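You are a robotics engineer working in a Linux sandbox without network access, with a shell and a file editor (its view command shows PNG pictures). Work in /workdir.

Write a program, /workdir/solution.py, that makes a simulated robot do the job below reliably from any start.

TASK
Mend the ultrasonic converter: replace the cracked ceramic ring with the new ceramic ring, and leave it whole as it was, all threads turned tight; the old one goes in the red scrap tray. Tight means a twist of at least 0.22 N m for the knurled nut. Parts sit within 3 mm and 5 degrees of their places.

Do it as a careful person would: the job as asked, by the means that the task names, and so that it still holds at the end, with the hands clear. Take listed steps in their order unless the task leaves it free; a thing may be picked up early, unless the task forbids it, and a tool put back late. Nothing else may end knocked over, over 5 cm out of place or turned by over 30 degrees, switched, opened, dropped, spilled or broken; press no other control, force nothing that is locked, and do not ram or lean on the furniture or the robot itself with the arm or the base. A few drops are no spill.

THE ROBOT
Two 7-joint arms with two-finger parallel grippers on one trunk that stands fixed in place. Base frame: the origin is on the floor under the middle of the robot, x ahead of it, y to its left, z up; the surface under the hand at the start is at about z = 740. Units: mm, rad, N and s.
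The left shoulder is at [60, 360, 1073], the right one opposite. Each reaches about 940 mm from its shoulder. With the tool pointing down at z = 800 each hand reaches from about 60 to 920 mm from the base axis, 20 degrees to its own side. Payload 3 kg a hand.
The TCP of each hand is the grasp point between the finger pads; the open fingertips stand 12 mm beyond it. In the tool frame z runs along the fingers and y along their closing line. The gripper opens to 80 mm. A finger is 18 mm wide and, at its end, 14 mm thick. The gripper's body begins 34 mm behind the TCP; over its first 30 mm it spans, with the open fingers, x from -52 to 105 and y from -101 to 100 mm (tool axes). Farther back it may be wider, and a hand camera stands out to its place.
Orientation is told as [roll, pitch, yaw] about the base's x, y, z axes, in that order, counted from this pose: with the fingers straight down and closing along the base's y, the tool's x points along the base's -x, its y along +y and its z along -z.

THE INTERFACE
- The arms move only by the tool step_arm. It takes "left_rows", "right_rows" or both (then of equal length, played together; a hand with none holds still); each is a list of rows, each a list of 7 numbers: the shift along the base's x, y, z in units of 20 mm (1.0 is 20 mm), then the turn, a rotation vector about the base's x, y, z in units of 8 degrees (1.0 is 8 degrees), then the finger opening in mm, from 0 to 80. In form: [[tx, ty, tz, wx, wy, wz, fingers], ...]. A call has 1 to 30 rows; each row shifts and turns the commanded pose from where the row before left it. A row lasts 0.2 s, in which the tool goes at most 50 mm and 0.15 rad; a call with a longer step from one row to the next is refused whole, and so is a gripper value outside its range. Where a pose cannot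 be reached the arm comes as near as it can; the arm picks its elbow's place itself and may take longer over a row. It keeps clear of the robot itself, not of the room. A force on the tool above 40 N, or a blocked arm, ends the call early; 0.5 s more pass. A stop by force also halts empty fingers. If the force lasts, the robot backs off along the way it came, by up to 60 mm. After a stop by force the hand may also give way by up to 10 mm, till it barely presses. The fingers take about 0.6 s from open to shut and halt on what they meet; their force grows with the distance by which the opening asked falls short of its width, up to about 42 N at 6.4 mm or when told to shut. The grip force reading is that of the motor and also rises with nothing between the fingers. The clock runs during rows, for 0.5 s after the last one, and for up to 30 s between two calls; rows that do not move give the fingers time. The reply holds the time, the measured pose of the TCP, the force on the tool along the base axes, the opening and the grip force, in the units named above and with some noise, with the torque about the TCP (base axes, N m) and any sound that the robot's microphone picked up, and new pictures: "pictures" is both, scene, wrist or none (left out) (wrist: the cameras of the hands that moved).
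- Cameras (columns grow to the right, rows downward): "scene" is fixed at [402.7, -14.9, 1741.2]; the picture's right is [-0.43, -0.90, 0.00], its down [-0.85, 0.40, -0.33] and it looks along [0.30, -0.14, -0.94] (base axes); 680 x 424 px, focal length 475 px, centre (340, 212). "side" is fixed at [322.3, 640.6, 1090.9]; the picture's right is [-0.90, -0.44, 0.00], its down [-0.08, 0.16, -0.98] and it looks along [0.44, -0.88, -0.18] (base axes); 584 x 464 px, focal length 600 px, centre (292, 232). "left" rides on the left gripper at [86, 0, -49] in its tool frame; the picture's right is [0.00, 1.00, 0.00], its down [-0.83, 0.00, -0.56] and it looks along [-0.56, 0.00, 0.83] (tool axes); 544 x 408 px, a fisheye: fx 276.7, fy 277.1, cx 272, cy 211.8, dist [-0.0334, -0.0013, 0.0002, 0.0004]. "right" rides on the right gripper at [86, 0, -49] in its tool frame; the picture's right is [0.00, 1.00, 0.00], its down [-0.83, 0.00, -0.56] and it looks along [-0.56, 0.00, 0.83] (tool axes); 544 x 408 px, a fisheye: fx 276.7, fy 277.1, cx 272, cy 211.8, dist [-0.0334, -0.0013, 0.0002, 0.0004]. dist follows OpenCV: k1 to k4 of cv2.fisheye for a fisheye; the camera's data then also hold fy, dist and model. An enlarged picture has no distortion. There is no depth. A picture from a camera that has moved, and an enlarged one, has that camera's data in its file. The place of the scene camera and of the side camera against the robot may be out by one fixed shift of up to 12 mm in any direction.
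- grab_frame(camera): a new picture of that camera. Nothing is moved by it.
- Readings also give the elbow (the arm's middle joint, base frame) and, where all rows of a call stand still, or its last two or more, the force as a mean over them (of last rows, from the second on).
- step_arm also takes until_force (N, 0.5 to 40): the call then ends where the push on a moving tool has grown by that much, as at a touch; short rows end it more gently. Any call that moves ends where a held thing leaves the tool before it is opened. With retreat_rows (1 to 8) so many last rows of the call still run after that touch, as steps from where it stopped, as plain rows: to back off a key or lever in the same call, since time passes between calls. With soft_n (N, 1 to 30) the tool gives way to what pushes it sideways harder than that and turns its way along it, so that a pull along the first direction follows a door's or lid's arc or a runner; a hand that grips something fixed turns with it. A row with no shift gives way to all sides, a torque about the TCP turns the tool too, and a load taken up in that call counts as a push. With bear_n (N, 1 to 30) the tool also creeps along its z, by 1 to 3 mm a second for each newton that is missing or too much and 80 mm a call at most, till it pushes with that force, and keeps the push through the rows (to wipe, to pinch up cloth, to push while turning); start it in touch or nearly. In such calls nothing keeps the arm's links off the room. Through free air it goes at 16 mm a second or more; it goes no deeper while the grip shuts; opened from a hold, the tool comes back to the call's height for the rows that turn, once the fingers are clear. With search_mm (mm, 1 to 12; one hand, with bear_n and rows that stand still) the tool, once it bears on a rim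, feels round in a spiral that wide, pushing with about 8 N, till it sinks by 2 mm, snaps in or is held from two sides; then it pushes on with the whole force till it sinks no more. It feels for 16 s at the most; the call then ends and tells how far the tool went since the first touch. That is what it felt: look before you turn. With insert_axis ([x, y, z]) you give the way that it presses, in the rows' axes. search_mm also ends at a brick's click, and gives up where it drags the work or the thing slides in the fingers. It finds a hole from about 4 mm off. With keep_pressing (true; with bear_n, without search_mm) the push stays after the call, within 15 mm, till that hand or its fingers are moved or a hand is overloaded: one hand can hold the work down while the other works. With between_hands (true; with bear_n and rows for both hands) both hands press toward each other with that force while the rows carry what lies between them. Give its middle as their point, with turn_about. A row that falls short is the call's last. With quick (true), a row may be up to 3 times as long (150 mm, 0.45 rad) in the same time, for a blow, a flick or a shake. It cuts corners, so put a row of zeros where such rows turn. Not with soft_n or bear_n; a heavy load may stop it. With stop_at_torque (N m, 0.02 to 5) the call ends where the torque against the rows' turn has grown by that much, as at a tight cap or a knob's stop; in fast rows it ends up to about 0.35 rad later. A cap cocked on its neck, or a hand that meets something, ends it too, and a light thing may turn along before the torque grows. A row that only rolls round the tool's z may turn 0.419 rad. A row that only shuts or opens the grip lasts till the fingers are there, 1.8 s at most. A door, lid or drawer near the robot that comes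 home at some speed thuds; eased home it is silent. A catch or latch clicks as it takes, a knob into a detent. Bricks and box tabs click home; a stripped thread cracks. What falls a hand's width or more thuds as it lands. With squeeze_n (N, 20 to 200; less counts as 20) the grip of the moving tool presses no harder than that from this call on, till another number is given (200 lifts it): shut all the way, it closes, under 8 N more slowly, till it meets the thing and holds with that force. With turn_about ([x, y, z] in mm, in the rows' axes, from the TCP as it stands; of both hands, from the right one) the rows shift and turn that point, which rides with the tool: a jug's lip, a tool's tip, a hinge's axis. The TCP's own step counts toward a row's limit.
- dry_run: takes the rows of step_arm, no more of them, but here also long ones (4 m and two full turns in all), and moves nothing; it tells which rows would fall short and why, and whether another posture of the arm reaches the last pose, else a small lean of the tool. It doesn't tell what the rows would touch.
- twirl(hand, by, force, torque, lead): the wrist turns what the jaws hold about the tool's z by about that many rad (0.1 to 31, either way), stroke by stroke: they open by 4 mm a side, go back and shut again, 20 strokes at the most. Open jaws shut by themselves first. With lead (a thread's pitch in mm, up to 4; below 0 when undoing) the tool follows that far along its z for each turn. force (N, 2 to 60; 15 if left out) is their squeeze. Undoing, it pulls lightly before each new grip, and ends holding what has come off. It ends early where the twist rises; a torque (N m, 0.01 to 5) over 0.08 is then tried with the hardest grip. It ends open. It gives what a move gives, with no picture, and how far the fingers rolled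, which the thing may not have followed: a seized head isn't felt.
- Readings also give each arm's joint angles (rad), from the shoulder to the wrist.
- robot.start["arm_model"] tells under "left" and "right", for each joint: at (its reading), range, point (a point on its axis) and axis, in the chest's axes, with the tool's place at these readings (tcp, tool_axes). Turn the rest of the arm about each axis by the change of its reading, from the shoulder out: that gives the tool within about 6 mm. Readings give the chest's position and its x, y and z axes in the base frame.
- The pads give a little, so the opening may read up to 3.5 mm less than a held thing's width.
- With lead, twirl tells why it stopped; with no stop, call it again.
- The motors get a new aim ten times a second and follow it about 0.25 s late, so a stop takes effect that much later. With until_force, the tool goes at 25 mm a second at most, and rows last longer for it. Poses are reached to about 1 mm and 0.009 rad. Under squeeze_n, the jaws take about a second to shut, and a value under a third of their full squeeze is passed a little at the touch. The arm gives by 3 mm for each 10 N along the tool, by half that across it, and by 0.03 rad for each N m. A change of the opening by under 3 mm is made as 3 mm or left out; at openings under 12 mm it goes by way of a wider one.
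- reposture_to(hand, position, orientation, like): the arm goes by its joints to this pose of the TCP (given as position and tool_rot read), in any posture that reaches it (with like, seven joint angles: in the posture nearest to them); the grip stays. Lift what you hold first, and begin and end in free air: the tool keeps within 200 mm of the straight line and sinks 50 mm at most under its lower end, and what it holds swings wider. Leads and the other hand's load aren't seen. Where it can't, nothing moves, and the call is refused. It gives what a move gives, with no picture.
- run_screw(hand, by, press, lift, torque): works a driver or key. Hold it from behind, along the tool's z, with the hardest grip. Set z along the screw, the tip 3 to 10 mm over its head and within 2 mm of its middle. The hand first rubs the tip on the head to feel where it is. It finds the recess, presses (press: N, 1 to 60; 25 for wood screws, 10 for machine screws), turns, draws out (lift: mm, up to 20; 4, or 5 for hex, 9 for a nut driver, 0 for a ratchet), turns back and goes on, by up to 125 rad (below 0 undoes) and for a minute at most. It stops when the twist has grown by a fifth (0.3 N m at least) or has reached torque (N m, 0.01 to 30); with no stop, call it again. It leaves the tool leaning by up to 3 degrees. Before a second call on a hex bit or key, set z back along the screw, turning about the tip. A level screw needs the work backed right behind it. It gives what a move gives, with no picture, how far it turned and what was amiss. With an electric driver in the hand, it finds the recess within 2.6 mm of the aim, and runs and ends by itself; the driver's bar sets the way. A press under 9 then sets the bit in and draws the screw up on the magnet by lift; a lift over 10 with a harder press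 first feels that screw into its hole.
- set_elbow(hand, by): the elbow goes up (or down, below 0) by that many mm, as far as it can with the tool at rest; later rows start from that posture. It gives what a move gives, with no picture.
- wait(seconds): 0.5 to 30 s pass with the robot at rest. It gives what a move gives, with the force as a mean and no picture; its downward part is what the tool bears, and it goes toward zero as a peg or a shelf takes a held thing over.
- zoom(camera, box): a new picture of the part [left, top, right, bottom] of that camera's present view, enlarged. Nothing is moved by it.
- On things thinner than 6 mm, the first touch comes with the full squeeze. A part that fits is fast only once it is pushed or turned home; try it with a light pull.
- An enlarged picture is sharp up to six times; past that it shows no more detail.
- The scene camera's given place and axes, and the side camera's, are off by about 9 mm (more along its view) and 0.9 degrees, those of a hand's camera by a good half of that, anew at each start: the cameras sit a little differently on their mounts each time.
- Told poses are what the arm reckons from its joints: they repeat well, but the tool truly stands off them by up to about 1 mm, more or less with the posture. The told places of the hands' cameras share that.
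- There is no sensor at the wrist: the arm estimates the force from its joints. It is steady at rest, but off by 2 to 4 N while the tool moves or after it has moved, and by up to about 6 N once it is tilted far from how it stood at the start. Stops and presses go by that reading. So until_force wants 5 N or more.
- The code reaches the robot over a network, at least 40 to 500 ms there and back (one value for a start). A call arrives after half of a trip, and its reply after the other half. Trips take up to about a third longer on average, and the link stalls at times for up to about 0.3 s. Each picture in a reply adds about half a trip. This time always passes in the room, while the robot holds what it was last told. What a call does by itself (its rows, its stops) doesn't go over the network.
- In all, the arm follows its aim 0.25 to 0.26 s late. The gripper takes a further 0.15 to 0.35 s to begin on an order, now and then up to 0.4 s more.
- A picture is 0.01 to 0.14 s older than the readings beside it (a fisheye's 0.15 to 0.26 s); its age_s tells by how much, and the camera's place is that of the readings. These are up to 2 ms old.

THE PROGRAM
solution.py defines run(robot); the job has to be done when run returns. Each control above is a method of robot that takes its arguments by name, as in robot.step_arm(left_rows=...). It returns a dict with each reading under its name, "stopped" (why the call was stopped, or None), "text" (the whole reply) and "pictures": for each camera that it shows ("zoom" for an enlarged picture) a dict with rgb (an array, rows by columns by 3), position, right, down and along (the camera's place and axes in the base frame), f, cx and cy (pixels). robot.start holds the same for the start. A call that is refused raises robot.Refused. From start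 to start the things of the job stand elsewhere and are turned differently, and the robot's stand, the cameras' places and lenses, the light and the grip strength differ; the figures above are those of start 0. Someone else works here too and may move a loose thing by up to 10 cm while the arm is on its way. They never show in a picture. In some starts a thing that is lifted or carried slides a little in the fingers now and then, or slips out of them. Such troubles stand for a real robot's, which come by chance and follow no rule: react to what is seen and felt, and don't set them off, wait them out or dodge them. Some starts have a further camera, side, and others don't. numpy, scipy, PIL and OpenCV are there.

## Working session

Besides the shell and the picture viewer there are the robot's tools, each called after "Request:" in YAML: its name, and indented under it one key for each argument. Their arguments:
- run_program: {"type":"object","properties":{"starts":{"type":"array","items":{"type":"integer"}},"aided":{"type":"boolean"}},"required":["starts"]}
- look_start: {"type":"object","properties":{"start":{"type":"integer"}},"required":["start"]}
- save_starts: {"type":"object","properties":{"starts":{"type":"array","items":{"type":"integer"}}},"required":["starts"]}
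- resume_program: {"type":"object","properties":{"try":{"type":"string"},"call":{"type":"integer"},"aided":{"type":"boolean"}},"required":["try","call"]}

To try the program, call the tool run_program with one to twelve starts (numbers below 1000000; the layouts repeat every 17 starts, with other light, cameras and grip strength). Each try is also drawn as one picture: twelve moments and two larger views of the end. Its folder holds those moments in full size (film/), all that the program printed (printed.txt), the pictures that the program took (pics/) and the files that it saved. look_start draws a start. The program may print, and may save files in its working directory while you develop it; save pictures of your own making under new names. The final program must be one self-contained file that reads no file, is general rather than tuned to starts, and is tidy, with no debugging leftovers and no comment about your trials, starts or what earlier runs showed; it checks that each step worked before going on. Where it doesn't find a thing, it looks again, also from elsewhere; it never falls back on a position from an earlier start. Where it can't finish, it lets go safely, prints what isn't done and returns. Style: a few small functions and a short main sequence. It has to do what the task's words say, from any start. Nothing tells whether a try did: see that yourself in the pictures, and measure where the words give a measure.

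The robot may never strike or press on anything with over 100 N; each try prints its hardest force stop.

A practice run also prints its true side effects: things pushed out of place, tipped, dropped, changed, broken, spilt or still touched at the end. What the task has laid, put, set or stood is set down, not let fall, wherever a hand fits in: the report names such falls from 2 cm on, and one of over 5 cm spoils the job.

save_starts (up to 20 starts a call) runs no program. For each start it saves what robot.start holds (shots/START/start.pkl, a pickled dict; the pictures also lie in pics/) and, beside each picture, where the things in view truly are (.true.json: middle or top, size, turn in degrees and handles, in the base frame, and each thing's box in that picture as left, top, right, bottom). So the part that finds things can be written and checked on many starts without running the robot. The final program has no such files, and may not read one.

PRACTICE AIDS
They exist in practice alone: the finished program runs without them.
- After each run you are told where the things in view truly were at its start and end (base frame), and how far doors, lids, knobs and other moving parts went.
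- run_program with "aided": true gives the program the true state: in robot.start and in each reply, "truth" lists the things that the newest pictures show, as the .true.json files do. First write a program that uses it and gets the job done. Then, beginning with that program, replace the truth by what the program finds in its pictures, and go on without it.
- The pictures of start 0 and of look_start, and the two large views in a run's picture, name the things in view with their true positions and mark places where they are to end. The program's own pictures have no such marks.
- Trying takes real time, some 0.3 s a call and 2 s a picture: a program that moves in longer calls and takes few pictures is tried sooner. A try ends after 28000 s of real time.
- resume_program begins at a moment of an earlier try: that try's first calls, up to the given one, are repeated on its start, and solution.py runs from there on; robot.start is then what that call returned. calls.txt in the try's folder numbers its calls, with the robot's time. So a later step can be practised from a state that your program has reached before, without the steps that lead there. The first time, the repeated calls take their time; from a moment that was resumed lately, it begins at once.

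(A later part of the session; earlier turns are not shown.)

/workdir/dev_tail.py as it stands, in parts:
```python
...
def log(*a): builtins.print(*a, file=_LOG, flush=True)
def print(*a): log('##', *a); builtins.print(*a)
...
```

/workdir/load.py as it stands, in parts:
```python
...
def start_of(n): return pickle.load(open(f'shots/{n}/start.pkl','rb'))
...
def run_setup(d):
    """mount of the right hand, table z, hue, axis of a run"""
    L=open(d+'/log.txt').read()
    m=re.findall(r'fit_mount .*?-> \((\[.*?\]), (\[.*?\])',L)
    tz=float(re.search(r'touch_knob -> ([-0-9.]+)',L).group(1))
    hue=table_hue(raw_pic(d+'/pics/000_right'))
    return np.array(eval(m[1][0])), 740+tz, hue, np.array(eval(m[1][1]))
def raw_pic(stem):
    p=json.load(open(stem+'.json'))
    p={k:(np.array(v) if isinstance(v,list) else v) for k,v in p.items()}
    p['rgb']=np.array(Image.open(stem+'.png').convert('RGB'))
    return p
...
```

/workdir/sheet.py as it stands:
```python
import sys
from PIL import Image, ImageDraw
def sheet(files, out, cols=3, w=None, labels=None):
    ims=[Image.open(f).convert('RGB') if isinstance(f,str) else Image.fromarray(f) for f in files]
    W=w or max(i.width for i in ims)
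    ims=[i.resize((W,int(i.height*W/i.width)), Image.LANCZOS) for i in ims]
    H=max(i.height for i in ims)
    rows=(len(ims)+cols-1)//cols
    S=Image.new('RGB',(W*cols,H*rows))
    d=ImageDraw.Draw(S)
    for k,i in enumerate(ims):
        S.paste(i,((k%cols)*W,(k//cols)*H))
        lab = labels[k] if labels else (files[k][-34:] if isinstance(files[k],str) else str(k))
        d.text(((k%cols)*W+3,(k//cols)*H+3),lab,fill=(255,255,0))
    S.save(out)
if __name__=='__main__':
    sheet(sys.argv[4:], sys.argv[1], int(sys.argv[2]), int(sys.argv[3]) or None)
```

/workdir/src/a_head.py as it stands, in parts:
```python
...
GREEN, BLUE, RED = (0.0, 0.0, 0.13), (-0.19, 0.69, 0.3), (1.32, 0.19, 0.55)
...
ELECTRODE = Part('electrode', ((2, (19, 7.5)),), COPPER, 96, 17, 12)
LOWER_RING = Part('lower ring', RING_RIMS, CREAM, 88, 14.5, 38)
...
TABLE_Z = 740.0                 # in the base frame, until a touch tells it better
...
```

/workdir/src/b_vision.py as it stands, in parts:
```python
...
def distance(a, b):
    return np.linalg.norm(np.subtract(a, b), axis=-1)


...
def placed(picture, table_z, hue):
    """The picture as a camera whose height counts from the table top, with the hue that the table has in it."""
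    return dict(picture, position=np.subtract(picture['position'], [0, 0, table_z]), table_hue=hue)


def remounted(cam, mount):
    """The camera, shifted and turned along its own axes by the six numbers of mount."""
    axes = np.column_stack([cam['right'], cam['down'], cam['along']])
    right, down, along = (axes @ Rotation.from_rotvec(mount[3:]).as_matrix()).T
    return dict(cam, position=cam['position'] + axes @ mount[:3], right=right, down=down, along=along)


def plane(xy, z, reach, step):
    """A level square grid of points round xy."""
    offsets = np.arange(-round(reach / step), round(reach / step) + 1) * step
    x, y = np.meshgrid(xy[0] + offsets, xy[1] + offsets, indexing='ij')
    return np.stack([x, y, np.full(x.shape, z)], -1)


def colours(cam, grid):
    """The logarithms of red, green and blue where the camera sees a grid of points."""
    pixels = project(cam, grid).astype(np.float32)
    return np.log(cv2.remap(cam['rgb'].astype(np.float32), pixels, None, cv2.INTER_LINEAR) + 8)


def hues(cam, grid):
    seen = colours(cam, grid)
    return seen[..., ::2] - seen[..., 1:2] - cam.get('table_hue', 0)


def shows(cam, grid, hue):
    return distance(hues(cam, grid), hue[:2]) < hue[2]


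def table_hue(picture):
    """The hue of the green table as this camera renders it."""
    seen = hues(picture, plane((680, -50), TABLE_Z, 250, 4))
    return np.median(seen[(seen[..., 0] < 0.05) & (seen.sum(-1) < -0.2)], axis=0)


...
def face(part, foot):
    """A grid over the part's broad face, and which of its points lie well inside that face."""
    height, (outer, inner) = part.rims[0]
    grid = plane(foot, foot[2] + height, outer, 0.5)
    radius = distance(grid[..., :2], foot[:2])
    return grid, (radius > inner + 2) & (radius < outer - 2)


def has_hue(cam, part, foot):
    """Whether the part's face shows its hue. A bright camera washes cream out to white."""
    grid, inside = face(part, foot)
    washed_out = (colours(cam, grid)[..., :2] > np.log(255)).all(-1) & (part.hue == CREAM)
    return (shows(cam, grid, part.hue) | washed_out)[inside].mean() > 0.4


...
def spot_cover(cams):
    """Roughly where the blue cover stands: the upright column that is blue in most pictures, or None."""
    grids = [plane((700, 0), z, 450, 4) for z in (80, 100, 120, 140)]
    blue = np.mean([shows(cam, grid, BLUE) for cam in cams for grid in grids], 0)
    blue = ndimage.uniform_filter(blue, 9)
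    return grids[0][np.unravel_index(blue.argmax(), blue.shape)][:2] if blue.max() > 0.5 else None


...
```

View /workdir/runs/039_start522/film.png

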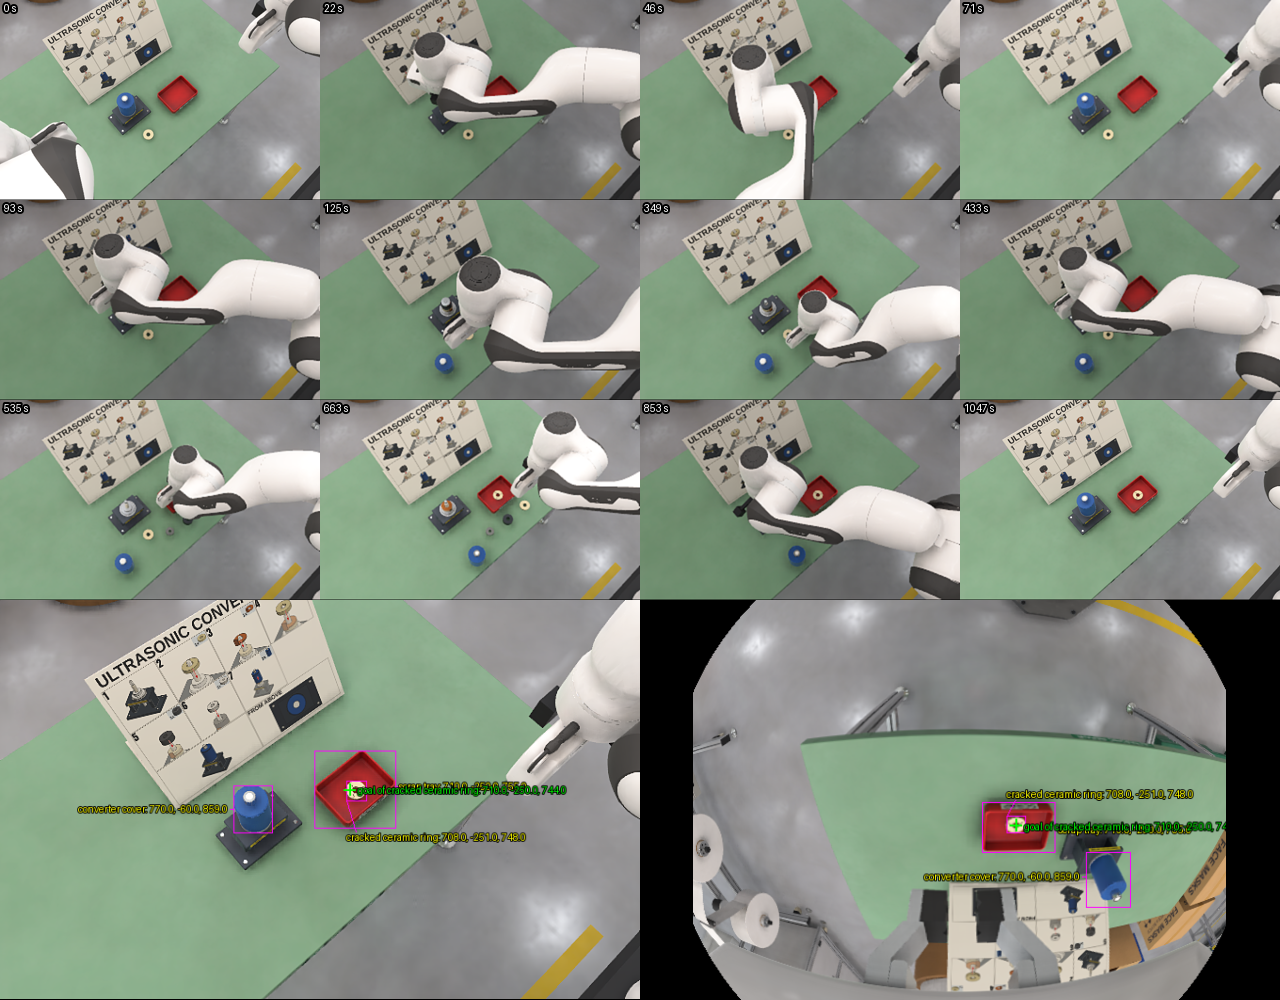

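```bash
cd /workdir && grep -n "free_place\|plan_grasp\|^> " runs/039_start522/log.txt | cut -c1-200; sed -n 255,375p runs/039_start505/log.txt | grep -v "zoom$" | cut -c1-190
```

```text
1:> find_converter
76:> find_spare
96:==== plan_grasp (right, left) new ring -> Grasp(right [662.4, -62.9, 0.0] [662.4, -62.9, 14.5] [0.0, 0.0, 0.0]) 0.1s
99:> is_the_cracked_one cover
101:> put_aside cover
108:>> free_place right cover [768.9, -59.9]
111:== free_place -> ([628.9, 70.1], [0.0, 0.0, 0.0]) 
140:> is_the_cracked_one nut
142:> put_aside nut
150:>> free_place right nut [768.9, -59.9]
153:== free_place -> ([618.9, -129.9], [0.0, 0.0, 0.0]) 
195:> is_the_cracked_one back block
197:> put_aside back block
204:>> free_place right back block [768.9, -59.9]
207:== free_place -> ([608.9, -209.9], [0.0, 0.0, 0.0]) 
236:> is_the_cracked_one upper ring
247:> put_aside upper ring
254:>> free_place right upper ring [768.9, -59.9]
257:== free_place -> ([608.9, -299.9], [0.0, 0.0, 0.0]) 
297:> is_the_cracked_one electrode
299:> put_aside electrode
306:>> free_place right electrode [768.9, -59.9]
309:== free_place -> ([818.9, -369.9], [0.0, 0.0, 0.0]) 
344:> is_the_cracked_one lower ring
346:> scrap lower ring
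375:== plan_grasp (right) lower ring -> Grasp(right [705.4, -250.0, 4.0] [705.4, -250.0, 18.5] [0.0, 0.0, 0.0]) 0.0s
400:> install new ring
413:==== plan_grasp (right, left) new ring -> Grasp(right [662.3, -63.0, 0.0] [662.3, -63.0, 14.5] [0.0, 0.0, 0.0]) 0.1s
426:==== plan_grasp (right, left) cover -> Grasp(right [628.4, 68.9, 0.0] [628.4, 68.9, 91.5] [0.0, 0.0, 0.0]) 0.1s
429:>>>> free_place right cover [628.4, 68.9] 0.0
432:==== free_place -> ([578.4, -31.1], [0.0, 0.0, 1.6]) 
466:==== plan_grasp (right, left) new ring -> Grasp(right [662.2, -62.9, 0.0] [662.2, -62.9, 14.5] [0.0, 0.0, 20.0]) 0.1s
504:> install electrode
518:==== plan_grasp (right, left) electrode -> Grasp(right [819.8, -371.1, 0.0] [796.1, -370.8, 17.0] [0.0, 0.0, -0.5]) 0.0s
555:> install upper ring
568:==== plan_grasp (right, left) upper ring -> Grasp(right [608.4, -301.2, 0.0] [608.4, -301.2, 14.5] [0.0, 0.0, 0.0]) 0.0s
606:> install back block
619:==== plan_grasp (right, left) back block -> Grasp(right [608.4, -211.2, 0.0] [608.4, -211.2, 17.0] [0.0, 0.0, 0.0]) 0.1s
657:> install nut
670:==== plan_grasp (right, left) nut -> Grasp(right [618.2, -130.0, 0.0] [618.2, -130.0, 15.5] [0.0, 0.0, 140.0]) 0.1s
735:> install cover
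748:==== plan_grasp (right, left) cover -> Grasp(right [576.1, -30.9, 0.0] [576.1, -30.9, 91.5] [0.0, 0.0, 0.0]) 0.1s
799:> withdraw
       158 t=417 r step_ 6x->48  p=[598.6, -59.5, 299.9] r=[0.2, 0.0, -0.2] F=[-0.4, 0.5, -0.5] w=47.7/0.1   
       159 t=418 r step_ 1x->48 {'pictures': 'wrist'} p=[599.1, -59.5, 300.4] r=[0.2, 0.1, -0.2] F=[-0.9, 0.5, 0.0] w=47.7/0.0   
== free_place -> ([819.3, -369.5], [0.0, 0.0, 0.0]) 
       160 t=420 r step_ 6x->48  p=[769.2, -59.6, 191.3] r=[0.2, 0.1, -0.2] F=[-2.4, -0.4, -1.9] w=47.7/0.2   
>> take_off upper ring [769.1, -59.1, 98.0]
>>> loosen
       161 t=424 r step_ 12x->62  p=[766.6, -60.0, 191.3] r=[0.0, 0.1, 90.5] F=[-1.7, 0.0, -0.1] w=61.7/0.2   
       162 t=427 r step_ 14x->62 {'until_force': 8} p=[766.5, -59.8, 124.1] r=[0.0, 0.0, 89.7] F=[-0.6, -0.3, 1.4] w=61.7/0.1   
       163 t=429 r step_ 5x->62 {'until_force': 5} p=[767.0, -59.8, 114.8] r=[0.0, 0.0, 89.7] F=[0.0, -0.2, 0.2] w=61.7/0.1   
       164 t=434 r step_ 1x->0  p=[767.5, -59.7, 116.0] r=[0.0, 0.0, 90.0] F=[-0.7, -0.8, 4.6] w=39.5/36.7   
       165 t=436 r step_ 1x->62  p=[767.5, -59.8, 116.1] r=[0.1, 0.0, 90.0] F=[-0.6, -0.3, 0.3] w=62.4/0.2   
       166 t=438 r step_ 4x->62  p=[766.3, -59.4, 159.5] r=[0.1, 0.0, 90.0] F=[-1.7, 0.3, 0.1] w=62.4/0.1   
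>>> reach_for upper ring Grasp(right [769.3, -59.5, 98.0] [769.3, -59.5, 112.5] [0.0, 0.0, -0.0])
       167 t=441 r step_ 12x->54  p=[769.7, -59.6, 160.0] r=[0.1, 0.1, -0.3] F=[-1.9, 0.1, 0.9] w=54.4/0.1   
       168 t=443 r step_ 5x->54 {'until_force': 8} p=[770.8, -59.3, 138.8] r=[0.1, 0.0, 0.0] F=[-1.4, -0.5, 1.1] w=54.4/0.1   
       169 t=444 r step_ 4x->54 {'until_force': 8} p=[770.0, -59.4, 122.6] r=[0.1, 0.0, 0.0] F=[-1.9, -0.8, 0.7] w=54.4/0.1   
       170 t=446 r step_ 5x->54 {'until_force': 5} p=[769.1, -59.4, 113.9] r=[0.1, 0.1, 0.0] F=[-1.2, -0.1, 0.1] w=54.4/0.1   
       171 t=448 r step_ 1x->0  p=[769.4, -59.7, 113.9] r=[-0.3, 0.0, -0.1] F=[-1.3, -0.3, -0.6] w=37.0/37.0   
       172 t=450 r step_ 7x->0  p=[769.5, -60.1, 128.2] r=[-0.3, 0.1, -0.1] F=[-0.9, 0.5, -2.1] w=37.0/36.5   
       173 t=451 r step_ 3x->0  p=[768.8, -59.7, 151.4] r=[0.0, 0.0, 0.4] F=[-0.8, -0.6, -1.4] w=37.0/37.1   
>>> check_below upper ring
       174 t=452 r step_ 1x->0 {'pictures': 'wrist'} p=[768.9, -59.7, 151.3] r=[0.0, 0.0, 0.4] F=[-0.7, -0.5, -1.2] w=37.0/36.9   
==== fit_foot ((2, (19, 7.5))) [769.3, -59.5] -> (0.55, [769.2, -59.8, 95.0]) 0.1s
       176 t=454 r step_ 6x->0 {'until_force': 8} p=[769.4, -59.7, 121.1] r=[0.0, 0.0, 0.4] F=[-0.2, -0.6, 0.2] w=37.0/36.5   
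       177 t=456 r step_ 5x->0 {'until_force': 5} p=[769.4, -59.7, 114.0] r=[0.0, 0.0, -0.2] F=[-1.9, -0.2, 2.7] w=37.0/36.9   
       178 t=457 r step_ 1x->48  p=[769.2, -59.6, 111.6] r=[-0.1, 0.0, -0.1] F=[-1.1, 0.6, 0.6] w=47.9/0.1   
       179 t=459 r step_ 5x->48  p=[769.1, -59.8, 160.8] r=[0.0, 0.0, -0.1] F=[-0.4, -0.6, -1.1] w=47.9/0.0   
>>>> loosen
       180 t=462 r step_ 12x->62  p=[766.2, -59.6, 160.7] r=[0.0, 0.0, 90.2] F=[-1.2, 0.5, 0.5] w=61.9/0.0   
       181 t=464 r step_ 8x->62 {'until_force': 8} p=[766.3, -59.8, 124.6] r=[0.0, 0.0, 89.9] F=[-1.1, -0.1, 1.8] w=61.9/0.0   
       182 t=466 r step_ 5x->62 {'until_force': 5} p=[766.6, -59.8, 113.7] r=[0.0, 0.0, 89.9] F=[-1.5, -0.5, 1.3] w=61.9/0.0   
       183 t=472 r step_ 1x->0  p=[767.1, -59.9, 114.6] r=[0.0, 0.0, 89.9] F=[2.5, -0.2, 1.2] w=40.3/36.8   
       184 t=473 r step_ 1x->62  p=[767.1, -59.9, 114.7] r=[0.1, 0.0, 89.9] F=[-1.6, -0.6, 0.9] w=62.4/0.1   
       185 t=475 r step_ 4x->62  p=[765.9, -58.7, 160.8] r=[0.1, 0.0, 89.9] F=[-1.3, -0.3, 0.2] w=62.4/0.0   
## Setback: the electrode came up with the upper ring
       186 t=476 r step_ 2x->62  p=[767.1, -59.4, 190.6] r=[0.1, -0.1, 89.9] F=[-2.0, 0.0, -0.4] w=62.4/0.1   
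> put_aside upper ring
>> on_stud upper ring
       187 t=479 r step_ 12x->62  p=[768.4, -59.4, 190.5] r=[0.3, -0.3, -0.3] F=[-0.4, -0.7, 0.3] w=62.4/0.0   
       188 t=480 r step_ 1x->62 {'pictures': 'wrist'} p=[768.6, -59.6, 190.7] r=[0.3, -0.3, -0.2] F=[-0.5, -0.6, 0.1] w=62.4/0.0   
=== fit_foot ((8, (19, 7.5))) [769.3, -59.5] -> (0.64, [768.2, -59.3, 98.0]) 0.4s
== on_stud -> (., [768.2, -59.3, 98.0]) 
>> free_place right upper ring [769.3, -59.5]
       190 t=482 r step_ 6x->62  p=[598.6, -59.4, 300.2] r=[0.0, -0.2, 0.3] F=[-1.0, -0.1, 0.4] w=62.4/0.1   
       191 t=484 r step_ 1x->62 {'pictures': 'wrist'} p=[599.1, -59.5, 299.9] r=[-0.1, -0.1, 0.3] F=[-0.8, 0.0, 0.1] w=62.4/0.1   
== free_place -> ([819.3, -379.5], [0.0, 0.0, 0.0]) 
       192 t=486 r step_ 6x->62  p=[769.2, -59.3, 191.1] r=[-0.1, 0.0, 0.3] F=[-0.5, -0.5, -0.5] w=62.4/0.0   
>> take_off upper ring [768.2, -59.3, 98.0]
>>> loosen
       193 t=490 r step_ 12x->62  p=[766.6, -59.3, 190.2] r=[0.1, 0.2, 89.9] F=[-1.5, -0.2, 0.1] w=62.4/0.1   
       194 t=494 r step_ 14x->62 {'until_force': 8} p=[766.8, -59.3, 123.1] r=[0.0, -0.3, 89.9] F=[-0.9, 0.0, 1.6] w=62.4/0.1   
       195 t=495 r step_ 5x->62 {'until_force': 5} p=[766.8, -59.4, 113.6] r=[0.0, -0.3, 89.9] F=[-0.9, 0.1, 1.7] w=62.4/0.1   
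       196 t=501 r step_ 1x->0  p=[767.4, -59.4, 114.3] r=[0.1, 0.0, 89.8] F=[-0.2, 0.0, 2.4] w=39.9/36.7   
       197 t=502 r step_ 1x->62  p=[767.2, -59.5, 113.4] r=[0.1, 0.0, 89.8] F=[-0.9, 0.1, 1.4] w=61.9/0.1   
       198 t=504 r step_ 4x->62  p=[766.6, -59.2, 160.6] r=[0.1, 0.0, 89.8] F=[-1.1, 0.2, -0.9] w=61.9/0.1   
>>> reach_for upper ring Grasp(right [769.3, -59.5, 98.0] [769.3, -59.5, 112.5] [0.0, 0.0, -0.0])
       199 t=507 r step_ 12x->54  p=[768.8, -59.8, 160.6] r=[0.2, 0.1, 0.0] F=[-0.3, -0.3, -0.2] w=54.0/0.1   
       200 t=509 r step_ 5x->54 {'until_force': 8} p=[769.7, -59.4, 138.2] r=[0.2, 0.1, 0.2] F=[-1.3, -0.6, 1.7] w=54.0/0.2   
       201 t=510 r step_ 4x->54 {'until_force': 8} p=[769.6, -59.4, 122.4] r=[-0.3, 0.1, 0.2] F=[-0.5, -0.8, 0.7] w=54.0/0.1   
       202 t=512 r step_ 5x->54 {'until_force': 5} p=[769.9, -59.0, 113.3] r=[-0.3, 0.1, 0.2] F=[-0.4, -0.4, 1.4] w=54.0/0.1   
       203 t=514 r step_ 1x->0  p=[769.9, -59.3, 113.1] r=[0.0, -0.2, 0.2] F=[-0.9, -0.5, 0.5] w=37.0/37.2   
       204 t=516 r step_ 7x->0  p=[769.9, -59.6, 128.5] r=[0.0, -0.2, -0.3] F=[-0.2, 0.9, -0.6] w=37.0/36.5   
       205 t=517 r step_ 3x->0  p=[768.8, -59.5, 150.1] r=[0.0, -0.2, -0.3] F=[-0.4, 0.1, -1.6] w=37.0/37.2   
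>>> check_below upper ring
       206 t=518 r step_ 1x->0 {'pictures': 'wrist'} p=[768.8, -59.6, 149.9] r=[0.0, -0.2, -0.3] F=[-0.4, 0.1, -1.5] w=37.0/36.9   
==== fit_foot ((2, (19, 7.5))) [769.3, -59.5] -> (0.57, [769.0, -59.5, 95.0]) 0.1s
       208 t=520 r step_ 6x->0 {'until_force': 8} p=[769.7, -59.6, 121.3] r=[0.0, -0.2, 0.0] F=[2.0, 0.9, 1.7] w=37.0/36.8   
       209 t=522 r step_ 5x->0 {'until_force': 5} p=[769.7, -59.7, 113.3] r=[-0.1, -0.2, 0.0] F=[1.0, -0.2, 4.3] w=37.0/36.6   
       210 t=523 r step_ 1x->48  p=[769.7, -59.6, 113.1] r=[-0.1, 0.0, 0.1] F=[-1.4, -0.1, 1.5] w=47.9/0.1   
       211 t=525 r step_ 5x->48  p=[768.7, -59.5, 159.6] r=[-0.1, 0.0, 0.1] F=[-1.3, 0.7, -0.2] w=47.9/0.0   
>>>> loosen
       212 t=528 r step_ 12x->62  p=[766.6, -58.5, 160.1] r=[0.0, 0.3, 90.1] F=[-1.2, -0.1, 0.0] w=61.9/0.1   
       213 t=530 r step_ 8x->62 {'until_force': 8} p=[766.8, -60.3, 122.3] r=[0.0, 0.3, 89.8] F=[-1.1, 0.5, 1.6] w=61.9/0.0   
       214 t=532 r step_ 4x->62 {'until_force': 5} p=[766.6, -60.0, 113.2] r=[0.0, -0.2, 90.3] F=[-1.5, -0.3, 1.5] w=61.9/0.0   
       215 t=537 r step_ 1x->0  p=[767.3, -60.5, 113.9] r=[0.0, -0.2, 90.2] F=[2.2, -0.4, 1.6] w=39.9/36.7   
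       216 t=539 r step_ 1x->62  p=[766.5, -59.5, 113.2] r=[0.0, -0.2, 90.2] F=[-1.0, -0.4, 1.2] w=61.9/0.1   
       217 t=540 r step_ 4x->62  p=[766.0, -59.8, 160.1] r=[0.1, -0.2, 90.2] F=[-1.2, 0.2, 0.6] w=61.9/0.2   
## Setback: the electrode came up with the upper ring
       218 t=541 r step_ 2x->62  p=[766.3, -59.9, 190.9] r=[0.1, -0.2, 90.2] F=[-1.0, 0.1, 0.4] w=61.9/0.0   
> put_aside upper ring
>> on_stud upper ring
       219 t=544 r step_ 12x->62  p=[770.2, -59.7, 191.6] r=[-0.1, 0.2, -0.2] F=[-1.6, 1.0, 0.8] w=61.9/0.1   
       220 t=545 r step_ 1x->62 {'pictures': 'wrist'} p=[770.1, -59.8, 191.2] r=[-0.1, 0.2, 0.0] F=[-1.6, 1.0, 0.6] w=61.9/0.0   
=== fit_foot ((8, (19, 7.5))) [769.3, -59.5] -> (0.62, [768.4, -59.4, 98.0]) 0.4s
== on_stud -> (., [768.4, -59.4, 98.0]) 
>> free_place right upper ring [769.3, -59.5]
       222 t=548 r step_ 6x->62  p=[599.7, -59.7, 300.8] r=[-0.1, 0.0, 0.0] F=[-0.8, -0.3, -1.2] w=61.9/0.0   
       223 t=548 r step_ 1x->62 {'pictures': 'wrist'} p=[599.7, -59.6, 300.8] r=[-0.1, 0.2, 0.0] F=[-0.6, -0.2, -0.9] w=61.9/0.1   
== free_place -> ([819.3, -369.5], [0.0, 0.0, 0.0]) 
       224 t=551 r step_ 6x->62  p=[769.4, -59.6, 191.1] r=[0.2, 0.0, 0.0] F=[-1.0, -0.5, -0.2] w=61.9/0.1   
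>> take_off upper ring [768.4, -59.4, 98.0]
>>> loosen
       225 t=554 r step_ 12x->62  p=[765.5, -59.4, 190.8] r=[-0.1, -0.2, 90.2] F=[-1.2, -0.6, 0.3] w=61.9/0.1   
       226 t=557 r step_ 14x->62 {'until_force': 8} p=[766.4, -59.5, 124.3] r=[-0.1, -0.2, 90.0] F=[-1.6, -0.3, 1.7] w=61.9/0.1   
       227 t=559 r step_ 5x->62 {'until_force': 5} p=[766.2, -59.9, 113.4] r=[-0.1, -0.2, 90.0] F=[-1.4, 0.7, 1.1] w=61.9/0.1   
       228 t=565 r step_ 1x->0  p=[767.5, -60.6, 114.6] r=[0.0, 0.1, 89.8] F=[1.2, -1.3, 2.0] w=39.9/37.3   
       229 t=566 r step_ 1x->62  p=[765.7, -59.8, 113.0] r=[0.0, 0.1, 89.8] F=[-0.8, -0.4, 0.4] w=61.7/0.0   
       230 t=567 r step_ 4x->62  p=[766.1, -59.3, 160.9] r=[0.0, 0.0, 89.8] F=[-1.6, -0.5, -1.0] w=61.7/0.1   
>>> reach_for upper ring Grasp(right [769.3, -59.5, 98.0] [769.3, -59.5, 112.5] [0.0, 0.0, -0.0])
       231 t=570 r step_ 12x->54  p=[770.4, -59.8, 160.1] r=[0.1, 0.2, -0.2] F=[-0.3, 0.3, 0.6] w=53.8/0.0   
       232 t=572 r step_ 5x->54 {'until_force': 8} p=[769.3, -59.8, 138.4] r=[0.1, 0.2, 0.0] F=[0.0, 0.5, 1.3] w=53.8/0.1   
       233 t=574 r step_ 4x->54 {'until_force': 8} p=[769.3, -59.5, 123.7] r=[0.0, -0.3, 0.0] F=[-1.5, 0.0, 0.8] w=53.8/0.0   
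       234 t=575 r step_ 5x->54 {'until_force': 5} p=[769.3, -59.6, 113.2] r=[0.0, -0.3, 0.0] F=[-1.7, 0.8, 1.4] w=53.8/0.1   
       235 t=577 r step_ 1x->0  p=[769.6, -59.4, 113.4] r=[0.0, 0.1, 0.0] F=[-1.6, 0.7, 0.6] w=36.8/36.6   
       236 t=579 r step_ 7x->0  p=[769.5, -59.4, 127.7] r=[0.0, 0.1, 0.0] F=[-1.3, 0.6, -0.4] w=36.8/36.3   
       237 t=580 r step_ 3x->0  p=[769.3, -59.5, 150.9] r=[0.0, 0.2, 0.0] F=[-1.2, 0.1, -1.0] w=36.8/36.7   
>>> check_below upper ring
       238 t=581 r step_ 1x->0 {'pictures': 'wrist'} p=[769.4, -59.5, 150.9] r=[0.0, 0.1, 0.0] F=[-1.1, 0.2, -0.7] w=36.8/36.7   
==== fit_foot ((2, (19, 7.5))) [769.3, -59.5] -> (0.64, [769.9, -59.7, 96.0]) 0.1s
       240 t=583 r step_ 3x->0  p=[769.3, -59.3, 167.5] r=[0.0, 0.1, 0.0] F=[-0.3, -0.1, -1.2] w=36.8/36.6   
>> set_down right [819.3, -369.5] [0.0, 0.0, 0.0]
       241 t=586 r step_ 10x->0  p=[819.6, -369.7, 167.4] r=[-0.1, 0.0, 0.1] F=[-1.0, 0.5, -1.9] w=36.5/35.7   
       242 t=592 r step_ 30x->0 {'until_force': 8} p=[819.7, -370.0, 20.6] r=[-0.1, 0.0, 0.1] F=[-0.8, -0.1, 0.0] w=36.3/35.5   
       243 t=594 r step_ 5x->0 {'until_force': 5} p=[820.0, -368.9, 15.6] r=[-0.1, 0.0, 0.1] F=[-1.2, -0.6, 0.4] w=36.5/36.0 stopped in row 5 (right hand): the force on the tool changed by a
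       244 t=596 r step_ 4x->0 {'until_force': 7} p=[819.6, -369.0, 15.6] r=[-0.1, -0.1, 0.1] F=[-0.8, -0.2, -0.3] w=36.5/35.7 stopped in row 4 (right hand): the force on the tool changed by
       245 t=597 r step_ 1x->48  p=[819.5, -369.0, 15.7] r=[-0.1, 0.0, 0.1] F=[-1.0, -0.2, -0.1] w=48.5/0.1   
```

```bash
cd /workdir && cat > t_below.py <<'EOF'
exec(open('load.py').read())
import sys
def zooms_of(d):
    L=open(d+'/log.txt').read().split('\n')
    mount,tz,hue,axis=run_setup(d)
    zs=sorted(glob.glob(d+'/pics/*_zoom.png'),key=lambda f:int(f.split('/')[-1].split('_')[0]))
    if len(zs)!=sum(bool(re.match(r'\s+(\d+) zoom',l)) for l in L): return
    k=-1; side=None; ctx=[]
    for i,l in enumerate(L):
        if re.match(r'\s+(\d+) zoom',l): k+=1
        m=re.match(r'\s+(\d+) t=\d+ (.)',l)
        if m: side=m.group(2)
        m=re.match(r'(>+) (.*)',l)
        if m: ctx=ctx[:len(m.group(1))-1]+[m.group(2)]
        m=re.match(r'(=+) fit_foot (.*) \[.*?\] -> \((\S+), \[(.*?)\]\)',l)
        if m and side=='r':
            yield ctx[:len(m.group(1))-1], zs[k], (lambda f=zs[k]: remounted(placed(raw_pic(f[:-4]),tz,hue),mount)), m.group(2), float(m.group(3)), np.array(eval('['+m.group(4)+']'))
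if __name__=='__main__':
    fs=[]
    for d in sorted(glob.glob('runs/039_*')+glob.glob('runs/035_*')):
        for ctx,f,get,rims,score,foot in zooms_of(d):
            if ctx and ctx[-1].startswith('check_below'):
                part=ELECTRODE if 'upper' in ctx[-1] else LOWER_RING
                cam=get(); g,ins=face(part,foot)
                print(f[5:],part.name[:5],score,foot[2],round(shows(cam,g,part.hue)[ins].mean(),2),has_hue(cam,part,foot),np.median(hues(cam,g)[ins],0).round(2),np.median(np.exp(colours(cam,g))[ins]-8,0).round())
                if 'start505' in d or 'start103' in d: fs.append(f)
    os.system('python3 sheet.py v/a.png 4 380 '+' '.join(fs))
EOF
python3 t_below.py
```

```text
035_start100/pics/589_zoom.png elect 0.63 97.0 0.8 True [ 0.74 -0.44] [194. 125.  64.]
035_start100/pics/653_zoom.png lower 0.61 88.0 0.87 True [0.3 0. ] [223. 215. 182.]
035_start101/pics/199_zoom.png elect 0.65 96.0 0.8 True [ 0.77 -0.43] [125.  78.  38.]
035_start101/pics/226_zoom.png lower 0.59 88.0 0.83 True [0.31 0.02] [156. 150. 127.]
035_start102/pics/200_zoom.png elect 0.64 96.0 0.79 True [ 0.76 -0.4 ] [120.  74.  36.]
035_start102/pics/228_zoom.png lower 0.58 88.0 0.82 True [0.31 0.01] [159. 153. 126.]
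035_start103/pics/230_zoom.png elect 0.56 94.0 0.14 False [ 0.32 -0.01] [143. 136. 108.]
035_start103/pics/264_zoom.png elect 0.62 96.0 0.78 True [ 0.77 -0.42] [108.  64.  30.]
035_start103/pics/292_zoom.png lower 0.62 88.0 0.83 True [0.31 0.01] [148. 142. 115.]
035_start104/pics/230_zoom.png elect 0.64 96.0 0.79 True [ 0.77 -0.4 ] [162.  92.  44.]
035_start104/pics/258_zoom.png lower 0.55 88.0 0.8 True [0.31 0.01] [196. 170. 132.]
035_start105/pics/231_zoom.png elect 0.62 95.0 0.78 True [ 0.74 -0.46] [149.  99.  51.]
035_start105/pics/258_zoom.png lower 0.61 88.0 0.93 True [ 0.3  -0.01] [175. 172. 150.]
035_start106/pics/233_zoom.png elect 0.63 96.0 0.79 True [ 0.73 -0.44] [150.  97.  46.]
035_start106/pics/261_zoom.png lower 0.64 89.0 0.87 True [ 0.3 -0. ] [190. 180. 144.]
035_start107/pics/230_zoom.png elect 0.59 96.0 0.78 True [ 0.75 -0.43] [139.  85.  40.]
035_start107/pics/258_zoom.png lower 0.61 88.0 0.83 True [0.3  0.01] [183. 170. 138.]
035_start108/pics/238_zoom.png elect 0.65 96.0 0.79 True [ 0.73 -0.39] [141.  88.  44.]
035_start108/pics/266_zoom.png lower 0.6 88.0 0.88 True [0.29 0.01] [169. 157. 127.]
035_start109/pics/248_zoom.png elect 0.61 95.0 0.79 True [ 0.79 -0.43] [110.  65.  31.]
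035_start109/pics/276_zoom.png lower 0.54 87.0 0.82 True [0.31 0.01] [150. 144. 119.]
035_start110/pics/231_zoom.png elect 0.64 96.0 0.79 True [ 0.78 -0.44] [99. 60. 26.]
035_start110/pics/259_zoom.png lower 0.63 88.0 0.85 True [0.32 0.  ] [128. 122.  96.]
035_start111/pics/249_zoom.png elect 0.59 96.0 0.79 True [ 0.78 -0.44] [116.  68.  32.]
035_start111/pics/277_zoom.png lower 0.61 88.0 0.84 True [0.31 0.  ] [155. 143. 118.]
039_start1/pics/232_zoom.png elect 0.63 96.0 0.77 True [ 0.71 -0.38] [171. 113.  58.]
039_start1/pics/260_zoom.png lower 0.63 88.0 0.84 True [0.29 0.01] [202. 195. 157.]
039_start100/pics/201_zoom.png elect 0.63 96.0 0.79 True [ 0.74 -0.44] [197. 127.  65.]
039_start100/pics/229_zoom.png lower 0.6 88.0 0.84 True [0.29 0.01] [233. 224. 191.]
039_start505/pics/204_zoom.png elect 0.55 95.0 0.2 False [ 0.32 -0.01] [129. 123.  90.]
039_start505/pics/238_zoom.png elect 0.57 95.0 0.2 False [ 0.32 -0.01] [125. 119.  87.]
039_start505/pics/272_zoom.png elect 0.64 96.0 0.8 True [ 0.8  -0.48] [99. 61. 25.]
039_start505/pics/300_zoom.png lower 0.6 88.0 0.89 True [0.32 0.  ] [124. 119.  89.]
039_start508/pics/197_zoom.png elect 0.62 96.0 0.8 True [ 0.79 -0.45] [113.  78.  38.]
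039_start508/pics/224_zoom.png lower 0.6 88.0 0.87 True [0.32 0.01] [143. 151. 126.]
039_start518/pics/230_zoom.png elect 0.6 96.0 0.79 True [ 0.79 -0.45] [114.  74.  38.]
039_start518/pics/258_zoom.png lower 0.62 88.0 0.9 True [0.32 0.  ] [146. 151. 131.]
039_start522/pics/204_zoom.png elect 0.64 96.0 0.8 True [ 0.71 -0.39] [140.  87.  44.]
039_start522/pics/232_zoom.png lower 0.61 88.0 0.83 True [0.29 0.01] [173. 159. 128.]
039_start531/pics/231_zoom.png elect 0.63 96.0 0.76 True [ 0.77 -0.42] [116.  75.  34.]
039_start531/pics/259_zoom.png lower 0.63 88.0 0.88 True [0.31 0.01] [140. 136. 105.]
039_start537/pics/253_zoom.png elect 0.63 96.0 0.78 True [ 0.73 -0.42] [158. 100.  49.]
039_start537/pics/281_zoom.png lower 0.62 88.0 0.82 True [0.29 0.01] [198. 188. 152.]
039_start548/pics/233_zoom.png elect 0.64 97.0 0.79 True [ 0.77 -0.43] [126.  78.  36.]
039_start548/pics/261_zoom.png lower 0.64 88.0 0.86 True [0.31 0.  ] [142. 135. 106.]
039_start554/pics/231_zoom.png elect 0.63 96.0 0.8 True [ 0.75 -0.44] [138.  91.  49.]
039_start554/pics/259_zoom.png lower 0.62 88.0 0.9 True [ 0.3 -0. ] [151. 153. 138.]
039_start557/pics/201_zoom.png elect 0.64 97.0 0.78 True [ 0.77 -0.46] [144.  80.  34.]
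039_start557/pics/229_zoom.png lower 0.62 89.0 0.88 True [0.31 0.01] [170. 147. 110.]
039_start559/pics/200_zoom.png elect 0.62 95.0 0.75 True [ 0.77 -0.4 ] [103.  66.  31.]
039_start559/pics/228_zoom.png lower 0.56 87.0 0.82 True [0.31 0.01] [127. 122.  95.]
```

View /workdir/v/a.png

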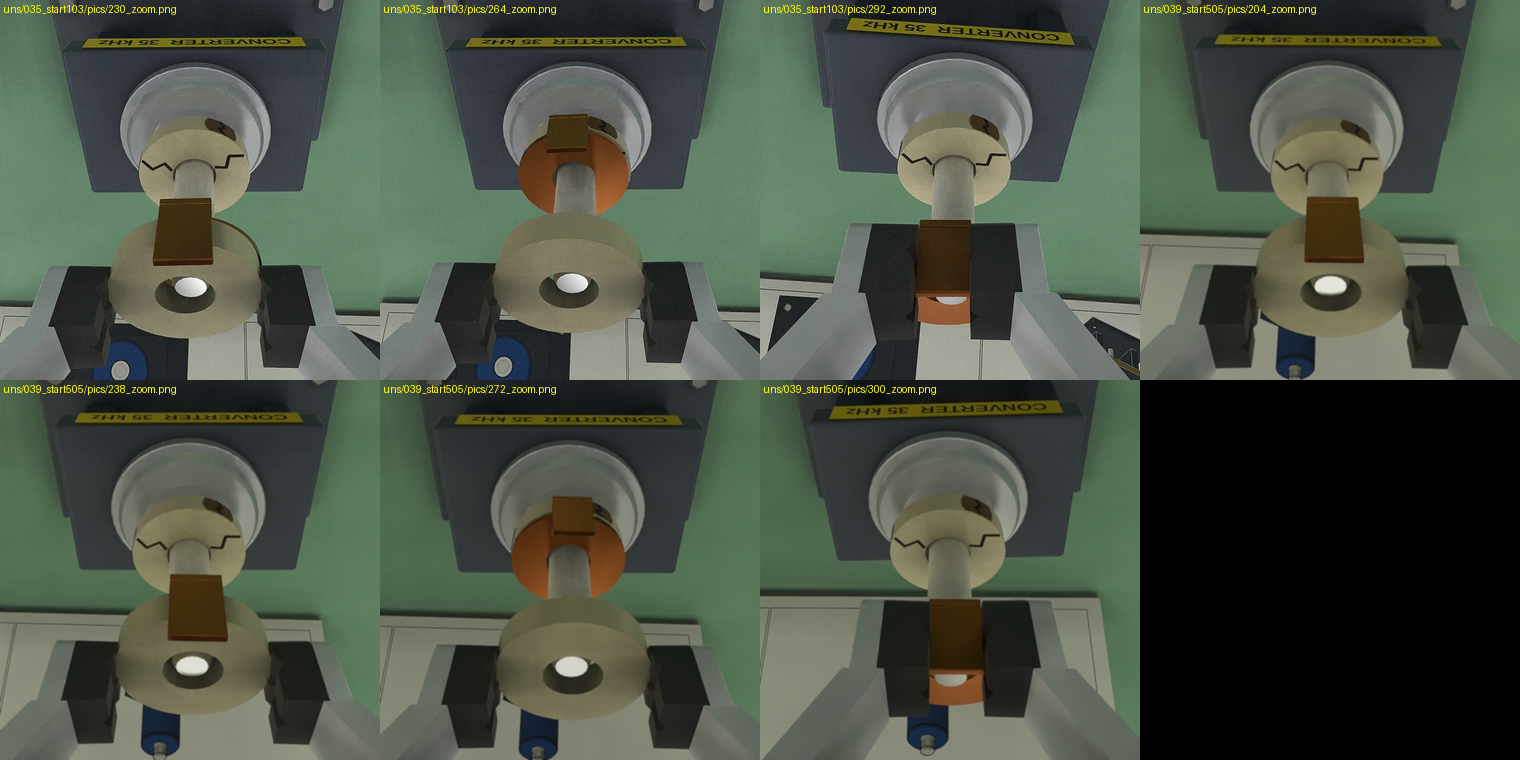

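```bash
cd /workdir && for d in runs/039_*; do echo "== $d"; grep -c "sound\|heard" $d/log.txt; grep -h "sound\|heard" $d/log.txt | grep -o "\[['\"].*" | cut -c1-120 | sort | uniq -c; awk '/^>> tighten/{f=1} /^> install cover/{f=0} f' $d/log.txt | grep "twirl" | sed -E "s/.*'by': ([0-9]+).* p=\[[^,]*, [^,]*, ([0-9.]+)\].* w=[^ ]* (.{0,100}).*/\1 z=\2 \3/" ; done 2>&1 | cut -c1-170 | head -120
```

```text
== runs/039_start1
2
      1 ['heard: pop']
      1 ['heard: snap']
31 z=138.9  17.104 ['fingers rolled: 17.104']
31 z=139.4  15.708 ['fingers rolled: 15.708']
31 z=143.3 the twist at the wrist rose to the torque asked for 4.538 ['fingers rolled: 4.538']
1 z=143.2 the twist at the wrist rose to the torque asked for 0.0 ['fingers rolled: 0.0']
1 z=143.0 the twist at the wrist rose to the torque asked for 0.017 ['fingers rolled: 0.017']
== runs/039_start100
2
      1 ['heard: pop']
      1 ['heard: snap']
31 z=138.4  17.104 ['fingers rolled: 17.104']
31 z=140.3  15.708 ['fingers rolled: 15.708']
31 z=142.5 the twist at the wrist rose to the torque asked for 4.538 ['fingers rolled: 4.538']
1 z=143.1 the twist at the wrist rose to the torque asked for 0.017 ['fingers rolled: 0.017']
1 z=143.2 the twist at the wrist rose to the torque asked for 0.017 ['fingers rolled: 0.017']
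== runs/039_start505
2
      1 ['heard: pop']
      1 ['heard: snap']
31 z=138.9  17.104 ['fingers rolled: 17.104']
31 z=139.3  15.708 ['fingers rolled: 15.708']
31 z=142.1 the twist at the wrist rose to the torque asked for 4.66 ['fingers rolled: 4.66']
1 z=143.4 the twist at the wrist rose to the torque asked for 0.017 ['fingers rolled: 0.017']
1 z=143.4 the twist at the wrist rose to the torque asked for 0.017 ['fingers rolled: 0.017']
== runs/039_start508
2
      1 ['heard: pop']
      1 ['heard: snap']
31 z=137.8  17.104 ['fingers rolled: 17.104']
31 z=139.6  15.708 ['fingers rolled: 15.708']
31 z=141.9 the twist at the wrist rose to the torque asked for 4.538 ['fingers rolled: 4.538']
1 z=143.0 the twist at the wrist rose to the torque asked for 0.0 ['fingers rolled: 0.0']
1 z=142.8 the twist at the wrist rose to the torque asked for 0.367 ['fingers rolled: 0.367']
== runs/039_start518
2
      1 ['heard: pop']
      1 ['heard: snap']
31 z=140.0  17.104 ['fingers rolled: 17.104']
31 z=140.9  15.708 ['fingers rolled: 15.708']
31 z=142.1 the twist at the wrist rose to the torque asked for 4.538 ['fingers rolled: 4.538']
1 z=143.6 the twist at the wrist rose to the torque asked for 0.017 ['fingers rolled: 0.017']
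1 z=143.7 the twist at the wrist rose to the torque asked for 0.017 ['fingers rolled: 0.017']
== runs/039_start522
2
      1 ['heard: pop']
      1 ['heard: snap']
31 z=137.0  17.279 ['fingers rolled: 17.279']
31 z=138.4  15.533 ['fingers rolled: 15.533']
31 z=140.8 the twist at the wrist rose to the torque asked for 4.992 ['fingers rolled: 4.992']
1 z=142.8 the twist at the wrist rose to the torque asked for 0.017 ['fingers rolled: 0.017']
1 z=142.8 the twist at the wrist rose to the torque asked for 0.0 ['fingers rolled: 0.0']
== runs/039_start531
2
      1 ['heard: pop']
      1 ['heard: snap']
31 z=138.7  17.453 ['fingers rolled: 17.453']
31 z=140.2  15.533 ['fingers rolled: 15.533']
31 z=141.8 the twist at the wrist rose to the torque asked for 4.66 ['fingers rolled: 4.66']
1 z=142.7 the twist at the wrist rose to the torque asked for 0.017 ['fingers rolled: 0.017']
1 z=142.6 the twist at the wrist rose to the torque asked for 0.0 ['fingers rolled: 0.0']
== runs/039_start537
2
      1 ['heard: pop']
      1 ['heard: snap']
31 z=138.8  17.104 ['fingers rolled: 17.104']
31 z=139.6  15.708 ['fingers rolled: 15.708']
31 z=143.3 the twist at the wrist rose to the torque asked for 4.538 ['fingers rolled: 4.538']
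1 z=143.3 the twist at the wrist rose to the torque asked for 0.0 ['fingers rolled: 0.0']
1 z=143.3 the twist at the wrist rose to the torque asked for 0.0 ['fingers rolled: 0.0']
== runs/039_start548
2
      1 ['heard: pop']
      1 ['heard: snap']
31 z=138.6  17.453 ['fingers rolled: 17.453']
31 z=141.6  15.533 ['fingers rolled: 15.533']
31 z=142.7 the twist at the wrist rose to the torque asked for 4.66 ['fingers rolled: 4.66']
1 z=143.9 the twist at the wrist rose to the torque asked for 0.017 ['fingers rolled: 0.017']
1 z=143.8 the twist at the wrist rose to the torque asked for 0.017 ['fingers rolled: 0.017']
== runs/039_start554
3
      1 ['heard: pop']
      1 ['heard: snap']
      1 ['heard: thud']
31 z=141.7  17.104 ['fingers rolled: 17.104']
31 z=142.1  15.708 ['fingers rolled: 15.708']
31 z=143.5 the twist at the wrist rose to the torque asked for 4.538 ['fingers rolled: 4.538']
1 z=144.2 the twist at the wrist rose to the torque asked for 0.0 ['fingers rolled: 0.0']
1 z=144.2 the twist at the wrist rose to the torque asked for 0.017 ['fingers rolled: 0.017']
== runs/039_start557
2
      1 ['heard: pop']
      1 ['heard: snap']
31 z=138.6  17.104 ['fingers rolled: 17.104']
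31 z=139.9  15.708 ['fingers rolled: 15.708']
31 z=142.2 the twist at the wrist rose to the torque asked for 4.904 ['fingers rolled: 4.904']
1 z=143.4 the twist at the wrist rose to the torque asked for 0.0 ['fingers rolled: 0.0']
1 z=143.4 the twist at the wrist rose to the torque asked for 0.017 ['fingers rolled: 0.017']
== runs/039_start559
2
      1 ['heard: pop']
      1 ['heard: snap']
31 z=138.9  17.104 ['fingers rolled: 17.104']
31 z=138.9  15.708 ['fingers rolled: 15.708']
31 z=141.8 the twist at the wrist rose to the torque asked for 4.66 ['fingers rolled: 4.66']
1 z=143.6 the twist at the wrist rose to the torque asked for 0.035 ['fingers rolled: 0.035']
1 z=143.5 the twist at the wrist rose to the torque asked for 0.017 ['fingers rolled: 0.017']
```

```bash
cd /workdir && cat > t_noside.py <<'EOF'
exec(open('load.py').read())
def things(f): return json.load(open(f))['things']
W=[]
for n in [*range(17),*range(500,560)]:
    s=start_of(n)
    cams=[placed(p,TABLE_Z,table_hue(p)) for k,p in s['pictures'].items() if k!='side']
    xy=spot_cover(cams)
    grids = [plane((700, 0), z, 450, 4) for z in (80, 100, 120, 140)]
    blue = ndimage.uniform_filter(np.mean([shows(cam, grid, BLUE) for cam in cams for grid in grids], 0), 9)
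    tr=[t for t in things(f'shots/{n}/pics/000_scene.true.json') if 'cover' in t['name']]
    W.append((None if xy is None else round(float(distance(xy,tr[0]['centre'][:2]))),round(blue.max(),2),n))
print(sorted(W,key=lambda w:-(w[0] if w[0] is not None else 999))[:8]); print(sorted(W,key=lambda w:w[1])[:8])
EOF
python3 t_noside.py; awk 'length>120{print FILENAME": "FNR": "length}' src/*.py
```

```text
[(23, np.float64(0.92), 554), (19, np.float64(0.9), 552), (18, np.float64(0.84), 507), (18, np.float64(0.96), 516), (16, np.float64(0.89), 505), (16, np.float64(0.84), 548), (15, np.float64(0.97), 12), (15, np.float64(0.92), 13)]
[(7, np.float64(0.7), 14), (13, np.float64(0.72), 514), (14, np.float64(0.75), 3), (2, np.float64(0.78), 512), (6, np.float64(0.8), 16), (11, np.float64(0.82), 527), (14, np.float64(0.83), 517), (18, np.float64(0.84), 507)]
src/b_vision.py: 135: 121
src/b_vision.py: 255: 125
src/b_vision.py: 260: 121
src/c_arm.py: 17: 122
src/d_job.py: 176: 122
src/d_job.py: 192: 122
src/d_job.py: 261: 121
src/d_job.py: 284: 121
```

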